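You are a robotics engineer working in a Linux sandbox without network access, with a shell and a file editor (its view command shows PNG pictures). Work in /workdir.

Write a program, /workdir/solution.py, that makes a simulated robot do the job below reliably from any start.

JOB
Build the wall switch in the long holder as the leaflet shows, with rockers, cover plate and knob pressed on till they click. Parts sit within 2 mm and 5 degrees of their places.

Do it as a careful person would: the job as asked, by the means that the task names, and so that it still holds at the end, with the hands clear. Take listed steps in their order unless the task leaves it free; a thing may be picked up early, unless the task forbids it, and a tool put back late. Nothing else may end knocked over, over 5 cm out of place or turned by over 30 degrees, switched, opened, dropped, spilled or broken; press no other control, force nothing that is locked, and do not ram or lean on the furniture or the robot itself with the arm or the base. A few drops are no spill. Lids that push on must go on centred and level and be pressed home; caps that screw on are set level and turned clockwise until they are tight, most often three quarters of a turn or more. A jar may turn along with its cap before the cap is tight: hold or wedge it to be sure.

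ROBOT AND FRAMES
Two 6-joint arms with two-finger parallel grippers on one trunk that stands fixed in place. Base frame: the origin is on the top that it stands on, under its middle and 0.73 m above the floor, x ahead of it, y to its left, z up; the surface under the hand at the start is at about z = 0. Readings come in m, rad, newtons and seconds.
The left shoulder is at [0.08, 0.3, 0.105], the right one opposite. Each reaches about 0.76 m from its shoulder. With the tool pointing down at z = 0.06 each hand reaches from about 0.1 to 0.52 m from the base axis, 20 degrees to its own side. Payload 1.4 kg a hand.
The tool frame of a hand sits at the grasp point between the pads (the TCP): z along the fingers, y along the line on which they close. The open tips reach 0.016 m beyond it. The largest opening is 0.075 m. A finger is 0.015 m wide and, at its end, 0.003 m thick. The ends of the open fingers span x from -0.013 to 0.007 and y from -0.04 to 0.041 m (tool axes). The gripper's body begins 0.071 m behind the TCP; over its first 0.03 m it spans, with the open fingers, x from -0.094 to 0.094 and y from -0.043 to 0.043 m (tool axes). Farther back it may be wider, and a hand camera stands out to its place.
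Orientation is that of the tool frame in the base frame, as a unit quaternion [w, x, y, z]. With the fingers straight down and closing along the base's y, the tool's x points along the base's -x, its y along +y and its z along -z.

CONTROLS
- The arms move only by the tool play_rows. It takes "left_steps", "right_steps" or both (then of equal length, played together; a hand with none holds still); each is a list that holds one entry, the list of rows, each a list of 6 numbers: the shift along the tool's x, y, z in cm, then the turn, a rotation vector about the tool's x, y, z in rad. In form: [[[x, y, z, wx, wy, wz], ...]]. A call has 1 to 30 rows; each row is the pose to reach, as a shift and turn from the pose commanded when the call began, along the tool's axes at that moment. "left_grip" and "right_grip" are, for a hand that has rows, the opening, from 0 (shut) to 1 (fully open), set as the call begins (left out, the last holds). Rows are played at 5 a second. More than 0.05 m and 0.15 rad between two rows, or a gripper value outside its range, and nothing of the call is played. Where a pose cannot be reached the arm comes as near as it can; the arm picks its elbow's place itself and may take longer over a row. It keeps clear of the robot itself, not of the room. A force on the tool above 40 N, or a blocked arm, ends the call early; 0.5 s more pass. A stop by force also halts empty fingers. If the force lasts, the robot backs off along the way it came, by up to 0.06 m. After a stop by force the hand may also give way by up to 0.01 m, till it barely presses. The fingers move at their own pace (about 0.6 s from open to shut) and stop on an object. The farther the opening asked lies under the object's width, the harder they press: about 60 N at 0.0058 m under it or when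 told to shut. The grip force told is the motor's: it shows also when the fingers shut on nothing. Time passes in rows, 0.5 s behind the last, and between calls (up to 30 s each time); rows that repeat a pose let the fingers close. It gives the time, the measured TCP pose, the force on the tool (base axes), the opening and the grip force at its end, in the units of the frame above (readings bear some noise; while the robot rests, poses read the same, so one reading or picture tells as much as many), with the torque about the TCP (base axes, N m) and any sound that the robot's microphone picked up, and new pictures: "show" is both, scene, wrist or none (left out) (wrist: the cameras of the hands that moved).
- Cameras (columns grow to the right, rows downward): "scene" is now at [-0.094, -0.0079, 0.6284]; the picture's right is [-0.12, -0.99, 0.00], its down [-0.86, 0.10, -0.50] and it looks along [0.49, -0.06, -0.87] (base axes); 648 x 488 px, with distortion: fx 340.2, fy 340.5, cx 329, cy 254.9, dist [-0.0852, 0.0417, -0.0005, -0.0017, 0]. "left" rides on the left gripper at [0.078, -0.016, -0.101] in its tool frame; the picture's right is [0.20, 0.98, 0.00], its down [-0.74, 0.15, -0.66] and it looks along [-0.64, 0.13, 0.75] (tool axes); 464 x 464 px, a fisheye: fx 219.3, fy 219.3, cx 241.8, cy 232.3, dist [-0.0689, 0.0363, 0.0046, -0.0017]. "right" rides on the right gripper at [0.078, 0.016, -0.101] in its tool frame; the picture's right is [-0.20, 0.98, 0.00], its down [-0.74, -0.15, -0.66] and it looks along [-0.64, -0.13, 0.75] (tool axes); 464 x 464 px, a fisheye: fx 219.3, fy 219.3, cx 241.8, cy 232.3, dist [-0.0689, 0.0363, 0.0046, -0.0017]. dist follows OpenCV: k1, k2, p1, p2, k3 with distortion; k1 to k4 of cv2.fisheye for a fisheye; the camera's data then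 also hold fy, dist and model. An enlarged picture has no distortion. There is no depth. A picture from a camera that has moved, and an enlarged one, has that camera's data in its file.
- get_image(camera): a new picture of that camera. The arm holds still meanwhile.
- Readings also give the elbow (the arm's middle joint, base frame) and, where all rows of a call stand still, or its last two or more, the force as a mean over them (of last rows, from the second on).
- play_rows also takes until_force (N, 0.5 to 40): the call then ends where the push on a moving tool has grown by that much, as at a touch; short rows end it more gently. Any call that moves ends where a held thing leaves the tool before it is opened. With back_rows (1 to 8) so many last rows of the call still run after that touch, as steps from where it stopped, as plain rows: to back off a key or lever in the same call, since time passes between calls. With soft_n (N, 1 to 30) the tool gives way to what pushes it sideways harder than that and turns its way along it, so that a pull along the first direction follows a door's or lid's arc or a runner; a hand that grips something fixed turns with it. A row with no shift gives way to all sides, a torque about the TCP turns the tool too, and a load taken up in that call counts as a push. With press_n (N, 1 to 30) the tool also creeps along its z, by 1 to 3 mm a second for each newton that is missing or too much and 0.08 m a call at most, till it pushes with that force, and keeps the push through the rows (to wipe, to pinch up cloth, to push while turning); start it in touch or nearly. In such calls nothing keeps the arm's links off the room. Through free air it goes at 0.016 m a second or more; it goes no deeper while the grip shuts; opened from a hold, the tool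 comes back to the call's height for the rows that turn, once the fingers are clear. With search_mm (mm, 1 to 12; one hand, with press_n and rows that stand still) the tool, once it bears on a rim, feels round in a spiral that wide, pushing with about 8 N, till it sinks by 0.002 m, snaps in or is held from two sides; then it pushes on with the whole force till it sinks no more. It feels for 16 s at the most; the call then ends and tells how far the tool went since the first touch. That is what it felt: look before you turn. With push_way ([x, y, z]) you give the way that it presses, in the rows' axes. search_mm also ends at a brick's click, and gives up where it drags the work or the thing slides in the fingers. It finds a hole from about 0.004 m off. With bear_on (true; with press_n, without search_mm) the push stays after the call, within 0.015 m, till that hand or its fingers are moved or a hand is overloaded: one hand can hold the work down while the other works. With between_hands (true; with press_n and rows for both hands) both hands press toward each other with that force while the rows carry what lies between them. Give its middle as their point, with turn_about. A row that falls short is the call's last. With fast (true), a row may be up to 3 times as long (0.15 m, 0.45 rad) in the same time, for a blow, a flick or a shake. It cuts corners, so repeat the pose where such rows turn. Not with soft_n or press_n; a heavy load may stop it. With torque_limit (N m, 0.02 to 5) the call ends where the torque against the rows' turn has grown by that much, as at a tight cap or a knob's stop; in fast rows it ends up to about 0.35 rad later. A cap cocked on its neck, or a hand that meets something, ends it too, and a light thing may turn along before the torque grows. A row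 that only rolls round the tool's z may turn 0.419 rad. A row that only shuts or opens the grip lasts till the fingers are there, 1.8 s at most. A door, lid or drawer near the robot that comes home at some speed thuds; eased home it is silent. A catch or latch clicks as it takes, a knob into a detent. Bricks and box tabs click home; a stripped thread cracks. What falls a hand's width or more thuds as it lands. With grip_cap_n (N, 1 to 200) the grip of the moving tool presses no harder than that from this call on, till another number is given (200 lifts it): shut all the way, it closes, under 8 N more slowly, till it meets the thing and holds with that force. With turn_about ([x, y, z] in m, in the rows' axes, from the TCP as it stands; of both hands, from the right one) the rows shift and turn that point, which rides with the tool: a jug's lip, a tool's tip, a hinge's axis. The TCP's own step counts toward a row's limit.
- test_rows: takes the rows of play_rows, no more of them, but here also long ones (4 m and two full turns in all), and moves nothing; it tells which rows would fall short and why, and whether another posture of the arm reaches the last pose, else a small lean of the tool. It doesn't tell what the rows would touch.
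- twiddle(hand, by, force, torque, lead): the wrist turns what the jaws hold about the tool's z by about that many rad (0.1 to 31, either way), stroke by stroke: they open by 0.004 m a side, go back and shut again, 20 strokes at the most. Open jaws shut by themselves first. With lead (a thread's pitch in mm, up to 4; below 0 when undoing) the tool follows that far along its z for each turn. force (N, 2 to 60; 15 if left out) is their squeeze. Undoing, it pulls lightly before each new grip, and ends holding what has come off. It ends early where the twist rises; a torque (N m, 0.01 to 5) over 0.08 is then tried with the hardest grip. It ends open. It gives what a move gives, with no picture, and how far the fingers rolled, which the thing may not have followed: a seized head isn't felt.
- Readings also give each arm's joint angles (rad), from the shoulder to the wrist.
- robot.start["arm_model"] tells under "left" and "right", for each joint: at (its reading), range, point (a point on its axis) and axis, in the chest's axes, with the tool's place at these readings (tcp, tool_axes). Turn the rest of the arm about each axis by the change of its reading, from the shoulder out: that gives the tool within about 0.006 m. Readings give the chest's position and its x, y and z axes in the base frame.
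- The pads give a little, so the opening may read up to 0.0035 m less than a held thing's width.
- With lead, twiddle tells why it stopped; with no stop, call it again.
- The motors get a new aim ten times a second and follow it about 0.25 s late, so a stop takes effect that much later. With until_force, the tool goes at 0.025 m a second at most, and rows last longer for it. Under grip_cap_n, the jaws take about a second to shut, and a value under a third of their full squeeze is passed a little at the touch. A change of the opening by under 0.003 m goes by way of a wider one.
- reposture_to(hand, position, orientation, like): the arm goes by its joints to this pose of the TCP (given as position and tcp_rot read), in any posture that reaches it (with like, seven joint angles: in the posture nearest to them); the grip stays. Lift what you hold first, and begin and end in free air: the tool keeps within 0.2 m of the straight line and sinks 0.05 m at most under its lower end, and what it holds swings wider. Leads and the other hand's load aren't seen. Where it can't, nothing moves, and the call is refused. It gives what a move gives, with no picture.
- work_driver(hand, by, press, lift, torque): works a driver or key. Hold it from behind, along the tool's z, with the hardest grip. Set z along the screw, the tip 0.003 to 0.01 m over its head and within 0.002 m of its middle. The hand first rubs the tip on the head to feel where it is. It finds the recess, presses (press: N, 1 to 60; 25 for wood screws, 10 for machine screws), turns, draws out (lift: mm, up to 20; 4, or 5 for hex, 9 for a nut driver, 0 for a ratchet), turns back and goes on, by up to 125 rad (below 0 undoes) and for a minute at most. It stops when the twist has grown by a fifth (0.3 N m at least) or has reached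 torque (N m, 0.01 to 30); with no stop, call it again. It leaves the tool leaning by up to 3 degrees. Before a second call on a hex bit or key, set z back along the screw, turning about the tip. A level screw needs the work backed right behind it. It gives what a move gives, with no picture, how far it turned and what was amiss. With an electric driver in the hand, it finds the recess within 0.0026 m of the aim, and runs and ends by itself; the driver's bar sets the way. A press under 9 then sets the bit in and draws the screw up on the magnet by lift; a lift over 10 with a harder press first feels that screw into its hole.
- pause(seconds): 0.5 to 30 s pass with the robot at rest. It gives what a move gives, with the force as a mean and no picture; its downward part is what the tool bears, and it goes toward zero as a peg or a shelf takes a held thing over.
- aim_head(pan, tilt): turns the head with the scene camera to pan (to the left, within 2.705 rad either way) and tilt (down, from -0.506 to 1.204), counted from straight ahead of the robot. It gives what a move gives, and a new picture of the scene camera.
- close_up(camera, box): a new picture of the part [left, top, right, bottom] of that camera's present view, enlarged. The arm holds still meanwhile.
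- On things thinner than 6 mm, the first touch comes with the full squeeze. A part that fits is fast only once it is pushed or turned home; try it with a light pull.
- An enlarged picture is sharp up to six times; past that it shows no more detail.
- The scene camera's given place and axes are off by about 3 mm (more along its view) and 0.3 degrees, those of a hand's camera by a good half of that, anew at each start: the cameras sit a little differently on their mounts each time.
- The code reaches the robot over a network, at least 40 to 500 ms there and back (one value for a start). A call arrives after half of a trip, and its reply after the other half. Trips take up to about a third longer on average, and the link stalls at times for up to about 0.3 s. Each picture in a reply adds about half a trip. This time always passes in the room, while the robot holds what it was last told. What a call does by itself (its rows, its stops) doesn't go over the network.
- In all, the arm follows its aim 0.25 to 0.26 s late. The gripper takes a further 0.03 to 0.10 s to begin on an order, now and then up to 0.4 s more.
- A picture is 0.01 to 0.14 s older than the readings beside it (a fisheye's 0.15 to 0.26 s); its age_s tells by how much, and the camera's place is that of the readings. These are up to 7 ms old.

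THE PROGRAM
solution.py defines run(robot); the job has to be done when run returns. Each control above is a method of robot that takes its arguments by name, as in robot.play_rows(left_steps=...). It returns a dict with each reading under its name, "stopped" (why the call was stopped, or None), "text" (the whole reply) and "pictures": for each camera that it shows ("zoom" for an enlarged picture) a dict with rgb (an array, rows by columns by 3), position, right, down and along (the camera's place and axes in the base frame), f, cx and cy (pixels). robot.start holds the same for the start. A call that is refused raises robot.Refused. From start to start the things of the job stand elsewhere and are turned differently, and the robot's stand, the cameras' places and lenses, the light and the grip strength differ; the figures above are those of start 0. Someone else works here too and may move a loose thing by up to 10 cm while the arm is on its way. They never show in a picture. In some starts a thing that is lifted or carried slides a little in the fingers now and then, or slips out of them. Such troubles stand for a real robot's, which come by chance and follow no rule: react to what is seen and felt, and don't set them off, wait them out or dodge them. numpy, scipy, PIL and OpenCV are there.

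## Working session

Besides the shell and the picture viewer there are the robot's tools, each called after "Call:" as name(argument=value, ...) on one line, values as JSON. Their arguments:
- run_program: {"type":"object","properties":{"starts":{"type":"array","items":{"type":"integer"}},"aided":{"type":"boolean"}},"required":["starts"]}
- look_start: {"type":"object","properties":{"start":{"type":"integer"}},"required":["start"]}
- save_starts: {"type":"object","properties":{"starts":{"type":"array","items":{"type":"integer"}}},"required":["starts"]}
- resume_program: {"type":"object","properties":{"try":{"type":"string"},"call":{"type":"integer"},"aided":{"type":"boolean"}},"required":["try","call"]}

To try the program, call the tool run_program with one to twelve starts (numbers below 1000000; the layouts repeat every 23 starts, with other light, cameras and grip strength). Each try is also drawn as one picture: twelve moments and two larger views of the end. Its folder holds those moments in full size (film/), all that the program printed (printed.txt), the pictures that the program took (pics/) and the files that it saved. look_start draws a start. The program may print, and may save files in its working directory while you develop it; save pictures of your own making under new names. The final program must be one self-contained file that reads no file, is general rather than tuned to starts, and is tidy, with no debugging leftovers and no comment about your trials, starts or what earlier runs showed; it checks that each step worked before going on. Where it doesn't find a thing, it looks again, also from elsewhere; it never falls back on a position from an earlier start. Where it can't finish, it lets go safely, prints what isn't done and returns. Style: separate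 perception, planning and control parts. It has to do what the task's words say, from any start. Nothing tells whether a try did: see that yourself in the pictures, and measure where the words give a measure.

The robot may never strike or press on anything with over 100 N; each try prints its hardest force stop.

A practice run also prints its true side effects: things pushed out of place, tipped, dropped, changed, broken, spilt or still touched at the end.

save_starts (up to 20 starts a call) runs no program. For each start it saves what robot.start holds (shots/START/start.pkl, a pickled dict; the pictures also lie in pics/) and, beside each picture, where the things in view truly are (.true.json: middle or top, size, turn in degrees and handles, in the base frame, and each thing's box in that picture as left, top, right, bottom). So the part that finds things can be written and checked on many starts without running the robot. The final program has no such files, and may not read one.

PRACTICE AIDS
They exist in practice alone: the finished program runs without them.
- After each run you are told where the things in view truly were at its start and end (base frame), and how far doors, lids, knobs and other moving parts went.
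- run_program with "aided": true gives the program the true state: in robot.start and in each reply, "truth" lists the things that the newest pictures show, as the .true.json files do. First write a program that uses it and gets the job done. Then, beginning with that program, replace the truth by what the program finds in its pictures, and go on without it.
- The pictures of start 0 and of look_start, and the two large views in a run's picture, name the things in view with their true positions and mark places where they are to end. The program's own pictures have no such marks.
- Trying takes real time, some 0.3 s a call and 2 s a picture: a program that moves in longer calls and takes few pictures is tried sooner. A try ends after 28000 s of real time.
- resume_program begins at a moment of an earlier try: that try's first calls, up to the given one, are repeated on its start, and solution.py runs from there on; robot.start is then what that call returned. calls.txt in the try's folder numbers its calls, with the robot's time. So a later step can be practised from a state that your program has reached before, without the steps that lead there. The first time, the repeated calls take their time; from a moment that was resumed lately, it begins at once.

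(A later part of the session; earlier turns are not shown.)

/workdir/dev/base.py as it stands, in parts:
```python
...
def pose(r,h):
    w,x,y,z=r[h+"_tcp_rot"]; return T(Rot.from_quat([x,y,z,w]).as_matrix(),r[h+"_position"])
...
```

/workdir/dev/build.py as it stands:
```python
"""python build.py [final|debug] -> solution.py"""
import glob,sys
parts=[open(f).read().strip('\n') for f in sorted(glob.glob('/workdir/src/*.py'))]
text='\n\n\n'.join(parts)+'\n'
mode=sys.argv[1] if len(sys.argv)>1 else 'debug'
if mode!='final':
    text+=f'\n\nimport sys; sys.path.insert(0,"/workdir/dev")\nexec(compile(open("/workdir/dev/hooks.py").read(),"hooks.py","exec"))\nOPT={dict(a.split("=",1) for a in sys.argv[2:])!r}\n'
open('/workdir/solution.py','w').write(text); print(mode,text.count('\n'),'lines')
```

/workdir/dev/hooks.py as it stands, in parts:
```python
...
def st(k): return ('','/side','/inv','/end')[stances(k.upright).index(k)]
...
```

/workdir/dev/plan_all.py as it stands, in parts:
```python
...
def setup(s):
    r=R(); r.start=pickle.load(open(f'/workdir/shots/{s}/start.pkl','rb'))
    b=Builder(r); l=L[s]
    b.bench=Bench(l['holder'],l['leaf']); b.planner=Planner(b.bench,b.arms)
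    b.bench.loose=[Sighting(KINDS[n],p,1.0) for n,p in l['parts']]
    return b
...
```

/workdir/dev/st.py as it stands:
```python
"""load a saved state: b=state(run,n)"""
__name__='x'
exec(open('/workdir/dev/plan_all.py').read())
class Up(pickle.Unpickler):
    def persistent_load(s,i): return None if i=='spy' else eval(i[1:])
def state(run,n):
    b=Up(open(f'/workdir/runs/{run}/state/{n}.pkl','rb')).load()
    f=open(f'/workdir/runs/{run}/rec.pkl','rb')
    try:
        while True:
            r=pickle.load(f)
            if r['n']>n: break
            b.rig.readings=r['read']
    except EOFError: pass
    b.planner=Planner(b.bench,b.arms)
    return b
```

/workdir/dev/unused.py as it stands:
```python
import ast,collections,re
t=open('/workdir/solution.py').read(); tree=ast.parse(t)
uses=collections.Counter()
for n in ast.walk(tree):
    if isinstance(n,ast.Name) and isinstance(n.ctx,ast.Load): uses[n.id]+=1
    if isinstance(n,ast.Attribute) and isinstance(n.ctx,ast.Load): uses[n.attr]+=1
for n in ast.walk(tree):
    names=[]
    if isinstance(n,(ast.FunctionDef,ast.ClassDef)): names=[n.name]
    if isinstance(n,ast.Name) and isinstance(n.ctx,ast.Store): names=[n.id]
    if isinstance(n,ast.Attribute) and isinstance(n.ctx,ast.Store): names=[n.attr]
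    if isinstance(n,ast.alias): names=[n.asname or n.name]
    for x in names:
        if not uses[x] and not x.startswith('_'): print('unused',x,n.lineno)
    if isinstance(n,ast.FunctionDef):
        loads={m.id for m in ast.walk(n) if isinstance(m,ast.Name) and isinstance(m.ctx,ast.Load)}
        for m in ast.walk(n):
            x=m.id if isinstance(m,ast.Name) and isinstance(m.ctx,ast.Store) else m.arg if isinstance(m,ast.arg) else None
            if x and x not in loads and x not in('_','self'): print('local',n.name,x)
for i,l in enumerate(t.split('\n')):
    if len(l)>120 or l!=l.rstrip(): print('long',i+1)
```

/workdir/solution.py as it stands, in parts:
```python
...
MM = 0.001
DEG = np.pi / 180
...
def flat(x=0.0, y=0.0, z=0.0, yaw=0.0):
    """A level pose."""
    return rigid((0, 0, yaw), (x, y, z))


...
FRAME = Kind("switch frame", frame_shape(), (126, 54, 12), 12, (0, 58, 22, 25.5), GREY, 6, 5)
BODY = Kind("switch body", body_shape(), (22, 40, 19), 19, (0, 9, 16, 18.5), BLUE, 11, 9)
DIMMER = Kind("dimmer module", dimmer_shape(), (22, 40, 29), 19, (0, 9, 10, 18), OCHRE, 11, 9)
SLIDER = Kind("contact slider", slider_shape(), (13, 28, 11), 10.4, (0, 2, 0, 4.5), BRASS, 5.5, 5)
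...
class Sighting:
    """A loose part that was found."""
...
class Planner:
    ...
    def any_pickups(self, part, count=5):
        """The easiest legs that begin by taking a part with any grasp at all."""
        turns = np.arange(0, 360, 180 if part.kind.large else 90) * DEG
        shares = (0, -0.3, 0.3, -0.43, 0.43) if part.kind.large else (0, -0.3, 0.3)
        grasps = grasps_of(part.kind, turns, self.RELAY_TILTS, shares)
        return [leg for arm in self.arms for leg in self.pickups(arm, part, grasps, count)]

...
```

```bash
cd /workdir && cat src/70_fitter.py
```

```text
class Builder:
    """Carries out the leaflet's steps and checks each of them."""

    ATTEMPTS = 20
    AROUND = ((0, 0), (0, 1), (0, -1), (-1, 1), (-1, -1), (1, 0))
    CIRCUITS = ((70, 30), 0.27), ((-10, -50, -90), 0.27), ((100, 50, 0, -50, -85), *Planner.AT_FOOT)
    HUNT = [(1, 150), (2, 150), (1, 1000), *((ring, 100) for ring in range(3, 9))]    # ring, guesses for each square
    FIXED = spread_of(0.01 * MM, 0.01 * MM, 0.01 * DEG, 0.01 * DEG)
    LEVEL = spread_of(2.5 * MM, 0.2 * MM, 0.05 * DEG, 2 * DEG)
    PERCHED = spread_of(3 * MM, 3 * MM, 2 * DEG, 2 * DEG)

    def __init__(self, robot):
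        self.rig = Rig(robot)
        self.arms = [Arm(self.rig, side) for side in HANDS]
        self.scout = Scout(self.rig, self.arms)
        self.bench = self.planner = None
        self.resting = set()
        self.upset = set()    # the kinds of which a part may have tipped over

    # Finding things ---------------------------------------------------------------------

    def survey(self):
        """Finds what stands fixed: the fingers in their cameras' pictures, the holder and the leaflet."""
        for arm in self.arms:
            arm.move(Planner.drawn_in(arm, raised_to(arm.tool, 0.15), 0.26))
            arm.find_fingers()
        holder = self.scout.find_holder()
        self.bench = Bench(holder, self.scout.find_leaflet(holder))
        self.planner = Planner(self.bench, self.arms)

    def search(self):
        """Looks for the loose parts: from the head, and from the hands for those that it misses."""
        for arm in self.arms:
            self.rest(arm)
        self.scout.scan_from_head(self.bench)
        for circuit, arm in itertools.product(self.CIRCUITS, self.arms):
            for lookout in self.planner.lookouts(arm, *circuit) if self.bench.missing else ():
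                if self.bench.missing and self.bench.covers(lookout[:3, 3], 0.08):
                    with suppress(Setback):
                        self.wake(arm)
                        self.travel(arm, lookout, opening=WIDEST)
                        self.scout.scan_from_hand(self.bench, arm, self.bench.missing, self.AROUND)

    def look_around(self, arm, kind, point):
        """Looks for an upright part round a point; whether one more was found."""
        self.travel(arm, self.planner.facing(arm, point), opening=WIDEST)
        return self.scout.scan_from_hand(self.bench, arm, [kind], self.AROUND)

    def hunt(self, kind, point):
        """Looks for a fallen part in ever wider rings: the head finds it and a hand sees how it lies."""
        self.upset.add(kind)
        for ring, tries in self.HUNT:
            for arm in self.arms:
                self.rest(arm)
            suspects = self.scout.suspects(self.bench, kind, point, ring, tries)
            if any(self.visit(kind, suspect.middle) for suspect in suspects[:2]):
                return

    def visit(self, kind, point):
        """Looks for a fallen part at a point with one hand, or else the other; whether it is there."""
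        for arm in sorted(self.arms, key=lambda arm: abs(np.linalg.norm(point - arm.linkage.foot) - 0.25)):
            with suppress(Setback):
                self.wake(arm)
                self.travel(arm, self.planner.facing(arm, point), opening=WIDEST)
                part = max(self.examine(arm, kind, point), key=merit_of, default=None)
                if part and not self.bench.refutes(part):
                    self.bench.loose.append(part)
                    return True
        return False

    def examine(self, arm, kind, point):
        """The ways in which a fallen part may lie; near the holder, the hand first takes its bearings from that."""
        if apart(self.bench.holder, rigid(shift=point)) < HOLDER.radius + 20 * MM:
            with suppress(Setback):
                self.sight_assembly(arm, arm.close_up(self.bench.holder[:3, 3], 0.11), self.bench.holder)
        return self.scout.examine(self.bench, arm, kind, point)

    def glimpse(self, arm, part):
        """Corrects a hand's pose by a loose part; whether the part is where it was seen."""
        doubt = np.sqrt(np.trace(arm.error.spread_at(inverse(part.pose) @ arm.tool)[:2, :2]))
        view = arm.close_up(part.middle, part.kind.radius + 16 * MM + 2 * doubt)
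        hiding = self.bench.assembly + (arm.held.solids(arm.tool @ arm.hold) if arm.held else [])
        screens = [(solid.moved(inverse(arm.camera)), -2 * MM * part.perched) for solid in hiding]
        pose = arm.sight(view, part.kind.shape, part.pose, self.PERCHED if part.perched else self.LEVEL, screens)
        if pose is not None:
            part.pose = pose
        return pose is not None

    def locate(self, arm, part):
        """Finds a loose part under the hand again; if it has gone, it looks for it."""
        if not self.glimpse(arm, part):
            self.bench.forget(part)
            if part.kind.upright in self.upset:
                self.hunt(part.kind.upright, part.middle)
            else:
                self.look_around(arm, part.kind, part.middle)
            raise Setback(f"the {part.kind.name} is not where it was seen")

    def reconsider(self, arm, part):
        """Checks from this side how a part lies that may have tipped over; it takes clear evidence to overrule."""
        with self.bench.lacking(part):
            found = self.examine(arm, part.kind.upright, part.middle)
        seen = max(found, key=lambda other: other.merit + 8 * lie_alike(other, part), default=part)
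        if not lie_alike(seen, part):
            self.bench.loose[self.bench.loose.index(part)] = seen
            raise Setback(f"the {part.kind.name} lies otherwise than it seemed")

    def sight_assembly(self, arm, view, origin, hiding=()):
        """Corrects a hand's pose by the holder and the parts in it."""
        group = Group(((seat.kind.shape, inverse(origin) @ seat.pose) for seat in self.bench.filled), play=0.7 * MM)
        screens = [(solid.moved(inverse(arm.camera)), 0.7 * MM) for solid in hiding]
        if arm.sight(view, group, origin, self.FIXED, screens, least=0.6) is None:
            raise Setback("the holder cannot be made out from the hand")

    def refine(self, arm, view, seat, hiding=()):
        """Measures where in its play a fitted part sits."""
        others = [solid for other in self.bench.filled[self.bench.filled.index(seat) + 1:]
                  for solid in other.kind.solids(other.pose)]
        screens = arm.screens() + [(solid.moved(inverse(view.pose)), 0.4 * MM) for solid in [*hiding, *others]]
        sureness = sureness_of(0.4 * MM, 0.01 * MM, 0.01 * DEG, 0.4 * MM / seat.kind.radius)
        to_camera = inverse(view.pose)
        fit = fit_shape(view, seat.kind.shape, to_camera @ seat.place, sureness, to_camera @ seat.pose, screens,
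                        blurs=(2, 1.5, 1, 1))
        if fit.support > 0.6 and fit.share > 0.35:
            shift = view.pose @ fit.pose @ inverse(seat.pose)
            for other in self.bench.filled:
                if seat in other.stack:
                    other.pose = shift @ other.pose

    def watch(self, leg, seat, refine=False, pressed=False):
        """How far the held part is from its place, as six numbers in the seat's axes.

        With refine, the parts under it are measured anew; pressed tells that it is down in its seat.
        """
        arm = leg.arm
        self.check_hold(arm)
        view = arm.close_up((arm.tool @ arm.hold)[:3, 3], max(52 * MM, seat.kind.radius + 20 * MM))
        arm.find_hold(view, self.bench.assembly, shaded=pressed)
        self.sight_assembly(arm, view, seat.place, seat.kind.solids(arm.tool @ arm.hold))
        for lower in seat.base.stack[1:] if refine else ():
            self.refine(arm, view, lower, seat.kind.solids(arm.tool @ arm.hold))
        return offset_of(inverse(seat.place) @ arm.tool @ arm.hold @ inverse(leg.turn))

    # Moving -----------------------------------------------------------------------------

    def travel(self, arm, goal, **options):
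        routes = (self.planner.route(arm, goal, margins) for margins in Planner.MARGINS)
        route = next(filter(None, routes), None)
        if route is None:
            raise Setback(f"the {arm.side} arm has no clear way")
        self.resting.discard(arm)
        arm.move(*route, **options)

    def rest(self, arm):
        if arm not in self.resting:
            self.travel(arm, self.planner.rest_poses[arm])
            self.resting.add(arm)

    def wake(self, arm):
        """Clears the other arm away; the first time, measures this arm's error on the holder."""
        for other in self.arms:
            if other is not arm:
                self.rest(other)
        if not arm.calibrated:
            self.travel(arm, self.planner.facing(arm, self.bench.holder[:3, 3]), opening=WIDEST)
            arm.calibrated = True
            if arm.fingers_support < 0.88:
                arm.find_fingers()
            self.sight_assembly(arm, arm.close_up(self.bench.holder[:3, 3], 0.13), self.bench.holder)

    # Handling ---------------------------------------------------------------------------

    @staticmethod
    def check_hold(arm):
        if not arm.holds():
            raise Setback(f"the {arm.held.name} is not in the fingers")

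    def fetch(self, leg):
        """Picks a loose part up."""
        arm, part = leg.arm, leg.part
        self.wake(arm)
        hover = part.kind.size[2] - part.kind.tips_mm * MM + 20 * MM
        try:
            self.travel(arm, self.planner.aloft(arm, part.pose @ leg.grasp), opening=leg.opening, fine=True)
            if part.kind.upright in self.upset:
                self.reconsider(arm, part)
            self.locate(arm, part)
            arm.move(*steps_between(arm.tool, raised(part.pose @ leg.grasp, hover), 12 * MM, 1.0), fine=True)
            self.locate(arm, part)
            self.grab(leg)
        except Setback:
            part.failed_grasps.append((arm.side, leg.grasp))
            raise
        self.bench.loose.remove(part)
        arm.lift(24 * MM)
        self.check_hold(arm)

    def grab(self, leg):
        """Lowers the open fingers round a part and shuts them."""
        arm, part = leg.arm, leg.part
        for patience in (1, 1, 1.3, 1.7, 2.2):
            arm.move(part.pose @ leg.grasp, fine=True)
            self.locate(arm, part)
            miss = offset_of(inverse(part.pose) @ arm.tool @ inverse(leg.grasp))
            if (np.abs(miss) < patience * np.array([2 * MM, 2 * MM, 1 * MM, 1.5 * DEG, 3 * DEG, 2.5 * DEG])).all():
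                break
        else:
            raise Setback(f"the fingers did not get round the {part.kind.name}")
        arm.grip(0)
        arm.held, arm.hold = part.kind, between_pads(part.kind, inverse(arm.tool) @ part.pose)

    def bring(self, arm, pose):
        """Carries the held part high over a pose, and sees how it sits in the fingers before it comes down."""
        self.travel(arm, self.planner.aloft(arm, pose @ inverse(arm.hold)))
        self.check_hold(arm)
        with suppress(Setback):
            arm.find_hold(arm.close_up((arm.tool @ arm.hold)[:3, 3], max(52 * MM, arm.held.radius + 25 * MM)))

    def over_seat(self, leg, seat, height, aside=(0, 0)):
        """The tool pose that has the held part at a height over its place."""
        grasp = leg.turn @ inverse(leg.arm.hold)
        slid = np.abs(offset_of(leg.grasp @ leg.arm.hold))
        if slid[2] > 4.5 * MM or slid[4] > 12 * DEG or leg.arm.slack(raised(seat.place @ grasp, height)) < 0:
            raise Setback(f"the {seat.kind.name} has shifted too far in the fingers")
        return seat.place @ flat(*aside, height) @ grasp

    def line_up(self, leg, seat, aside):
        """Brings the held part to rest just above what guides it."""
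        height = (seat.kind.entry_mm + 3) * MM
        turn = min(1.5 * DEG, 0.45 * MM / seat.kind.radius)
        for patience in (1, 1.2, 1.5, 1.8, 2.2, 2.6, 3.5):
            leg.arm.move(self.over_seat(leg, seat, height, aside), fine=True)
            miss = self.watch(leg, seat) - (*aside, height, 0, 0, 0)
            if (np.abs(miss) < patience * np.array([0.6 * MM, 0.6 * MM, 2 * MM, DEG, DEG, turn])).all():
                return
        raise Setback(f"the {seat.kind.name} could not be lined up")

    def push_home(self, leg, seat, clicks):
        """Lowers the lined-up part, and presses harder only once it is nearly home; whether it went in."""
        arm, kind = leg.arm, seat.kind
        for force, seconds, near in ((4, 1.6 + kind.entry_mm / 9, 1.8 * MM), (10, 1.6, 3 * MM), (20, 2, 3.4 * MM)):
            arm.press(force, seconds)
            if kind.clicks and self.rig.clicks > clicks:
                return True
            miss = self.watch(leg, seat, pressed=True)
            height = miss[2] + np.abs(miss[3:5]) @ kind.size[1::-1] / 2
            if not kind.clicks and height < near:
                return True
            if height > min(kind.entry_mm - 1, 7) * MM:
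                over_rim = miss[2] - kind.entry_mm * MM
                if not kind.clicks and not kind.large and 0.7 * MM < abs(over_rim) < 4 * MM:
                    arm.lower_hold(0.7 * over_rim)
                return False
        return kind.clicks and height < 0.8 * MM

    def insert(self, leg, seat):
        """Takes the held part to its seat and fits it."""
        arm, hover, clicks = leg.arm, (seat.kind.entry_mm + 22) * MM, self.rig.clicks
        self.bring(arm, raised(seat.place, hover) @ leg.turn)
        arm.move(self.over_seat(leg, seat, hover), fine=True)
        for aside in np.array([(0, 0), (0, 0), (-0.8, 0), (0.8, 0), (0, 0.7), (0, -0.7)]) * MM:
            self.watch(leg, seat, refine=True)
            self.line_up(leg, seat, aside)
            if self.push_home(leg, seat, clicks):
                return
            arm.lift(12 * MM + (raised(seat.place, seat.kind.entry_mm * MM) - arm.tool @ arm.hold)[2, 3])
        raise Setback(f"the {seat.kind.name} did not go in")

    @staticmethod
    def let_go(arm):
        arm.held = arm.hold = None
        arm.grip(min(WIDEST, arm.opening + 12 * MM))
        arm.lift(30 * MM)

    def inspect(self, arm, seat):
        """How far from its place a hand's camera shows a seat's part, as six numbers."""
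        view = arm.close_up(seat.place[:3, 3], max(60 * MM, seat.kind.radius + 20 * MM))
        self.sight_assembly(arm, view, seat.place, seat.kind.solids(seat.place))
        screens = arm.screens() + [(solid.moved(inverse(view.pose)), 0.0) for solid in self.bench.assembly]
        fit = seek_shape(view, seat.kind.shape, inverse(view.pose) @ seat.place,
                         sureness_of(0.5 * MM, 3 * MM, 3 * DEG, 1.5 * DEG), 6 * MM, screens, slop=0.3 * MM)
        if fit.support < 0.6:
            raise Setback(f"no {seat.kind.name} is seen in its place")
        return offset_of(inverse(seat.place) @ view.pose @ fit.pose)

    def check_seat(self, arm, seat):
        """Looks at a seat from a few heights; how far from its place its part sits, or None if none is seen."""
        misses = []
        for _ in range(3):
            with suppress(Setback):
                misses.append(self.inspect(arm, seat))
                if is_home(misses[-1]):
                    break
            arm.lift(15 * MM)
        return misses[-1] if misses else None

    def confirm(self, arm, seat):
        """Checks, with the hand clear, that a part has stayed where it was pressed; a click holds it there."""
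        miss = self.check_seat(arm, seat)
        if miss is not None and is_home(miss):
            seat.pose = seat.place @ flat(*np.clip(miss[:2], -0.4 * MM, 0.4 * MM))
        elif miss is not None and not seat.kind.clicks:
            self.bench.loose.append(Sighting(seat.kind, nudged(seat.place, miss), 1.0))
            raise Setback(f"the {seat.kind.name} sits askew")
        elif miss is None and self.look_around(arm, seat.kind, seat.place[:3, 3]):
            raise Setback(f"the {seat.kind.name} has come out again")
        else:
            seat.pose = seat.place

    def set_down(self, arm, place):
        """Stands the held part on the bench."""
        kind = arm.held
        self.bring(arm, place)
        arm.move(raised(place, 20 * MM) @ inverse(arm.hold))
        arm.move(raised(place, 6 * MM) @ inverse(arm.hold))
        arm.press(4, 2.4)
        pose = arm.tool @ arm.hold
        self.bench.note([Sighting(kind, flat(*pose[:2, 3], 0, yaw_of(pose)), 1.0)])
        self.let_go(arm)

    def rake(self, arm, stroke):
        """Pushes a part out of a corner with the held cover plate, puts the plate down and finds the part again."""
        part = stroke.part
        way = [inverse(part.pose) @ pose for pose in path_through(stroke.way, 6 * MM)]
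        self.bring(arm, part.pose @ way[0])
        for height in (40 * MM, 8 * MM, 6 * MM):
            with suppress(Setback):
                self.glimpse(arm, part)
            arm.move(raised(part.pose @ way[0], height) @ inverse(arm.hold), fine=True)
        arm.press(3, 2.4)
        level = (arm.tool @ arm.hold)[2, 3] + 1.5 * MM
        tools = [raised(part.pose @ pose, level) @ inverse(arm.hold) for pose in way]
        for piece in itertools.batched(tools, 4):
            arm.move(*piece, until_force=25)
        part.pose = stroke.goal
        arm.lift(30 * MM)
        self.set_down(arm, self.planner.parking_for(arm))
        self.bench.loose.remove(part)
        self.look_around(arm, part.kind.upright, part.middle)

    def recover(self):
        """After a setback: stands a part that is still held on the bench, or looks for one that has slipped out."""
        for arm in self.arms:
            if arm.holds():
                with suppress(Setback):
                    arm.lift(20 * MM)
                self.set_down(arm, self.planner.parking_for(arm))
            elif arm.held:
                kind, point = arm.held.upright, arm.tool[:3, 3]
                self.let_go(arm)
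                self.hunt(kind, point)

    # The job ----------------------------------------------------------------------------

    def choose(self, seat):
        """The next leg toward filling a seat; where there is none, it looks for the loose parts anew."""
        for _ in range(3):
            if leg := self.planner.next_leg(seat):
                return leg
            for part in self.bench.stock(seat.kind):
                self.bench.forget(part)
            self.search()
            if seat.kind in self.bench.missing:
                self.hunt(seat.kind, seat.place[:3, 3])
                self.bench.patience += 2
        return self.planner.next_leg(seat)

    def advance(self, leg, seat):
        """Does one errand toward filling a seat."""
        self.fetch(leg)
        arm = leg.arm
        if leg.spot is not None:
            self.set_down(arm, leg.spot)
        elif leg.stroke:
            self.rake(arm, leg.stroke)
        elif arm.held.righted:
            arm.held, arm.hold = arm.held.righted, arm.hold @ arm.held.righted_axes
            self.set_down(arm, self.planner.parking_for(arm))
        else:
            self.insert(leg, seat)
            self.let_go(arm)
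            self.confirm(arm, seat)

    def fill(self, seat):
        """Runs errands till a seat has its part."""
        for _ in range(self.ATTEMPTS):
            try:
                self.recover()
                if not (leg := self.choose(seat)):
                    break
                self.advance(leg, seat)
            except (Setback, ValueError, cv2.error) as setback:
                print(f"{seat.kind.name}: {setback}")
            if seat.pose is not None:
                return
        raise Setback(f"the {seat.kind.name} could not be fitted")

    def build(self):
        self.survey()
        for seat in self.bench.empty:
            self.fill(seat)

    def finish(self):
        """Leaves the hands empty and clear of the work."""
        for _ in range(3):
            with suppress(Setback):
                self.recover()
        for arm in self.arms if self.planner else ():
            with suppress(Setback):
                if arm.holds():
                    arm.press(3, 5)
                    self.let_go(arm)
                self.rest(arm)


def run(robot):
    builder = Builder(robot)
    try:
        builder.build()
    except Setback as setback:
        print(f"Stopped: {setback}.")
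    finally:
        builder.finish()
    left = builder.bench.empty if builder.bench else leaflet_steps(None)[1:]
    print("Not fitted: " + ", ".join(seat.kind.name for seat in left) if left else "The wall switch is built.")
```

```bash
cd /workdir && export OMP_NUM_THREADS=1 OPENBLAS_NUM_THREADS=1 && cat > dev/t70.py <<'EOF'
exec(open('/workdir/dev/st.py').read())
b=setup(21); P=b.planner
b.bench.loose=[p for p in b.bench.loose if p.kind not in (FRAME,BODY,DIMMER)]
for yaw in (48,138):
  part=Sighting(SLIDER, flat(0.131,-0.358,0,yaw*DEG),1); b.bench.loose.append(part)
  p0=part.pose.copy()
  for dx in (-3,0,3):
    row=[]
    for dy in (-3,0,6,12):
      part.pose=flat(dx*MM,dy*MM)@p0
      L_=sorted(P.any_pickups(part),key=cost_of)
      row.append((len(L_),L_ and round(L_[0].cost,1)))
    print(yaw,dx,row)
  b.bench.loose.remove(part)
EOF
timeout 500 python dev/t70.py; python dev/build.py final && python dev/unused.py && wc -l solution.py && grep -n "open(\|exec\|pickle\|/workdir" solution.py
```

```text
48 -3 [(5, np.float64(10.1)), (5, np.float64(10.2)), (5, np.float64(10.6)), (5, np.float64(9.1))]
48 0 [(5, np.float64(9.4)), (5, np.float64(9.6)), (5, np.float64(8.9)), (5, np.float64(8.5))]
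48 3 [(5, np.float64(8.8)), (5, np.float64(8.7)), (5, np.float64(8.4)), (5, np.float64(8.0))]
138 -3 [(5, np.float64(7.4)), (5, np.float64(7.8)), (5, np.float64(9.9)), (5, np.float64(10.1))]
138 0 [(5, np.float64(6.8)), (5, np.float64(7.3)), (5, np.float64(8.7)), (5, np.float64(9.4))]
138 3 [(5, np.float64(6.3)), (5, np.float64(6.7)), (5, np.float64(7.5)), (5, np.float64(8.8))]
final 2518 lines
unused run 2509
unused warmth 371
2518 solution.py
```

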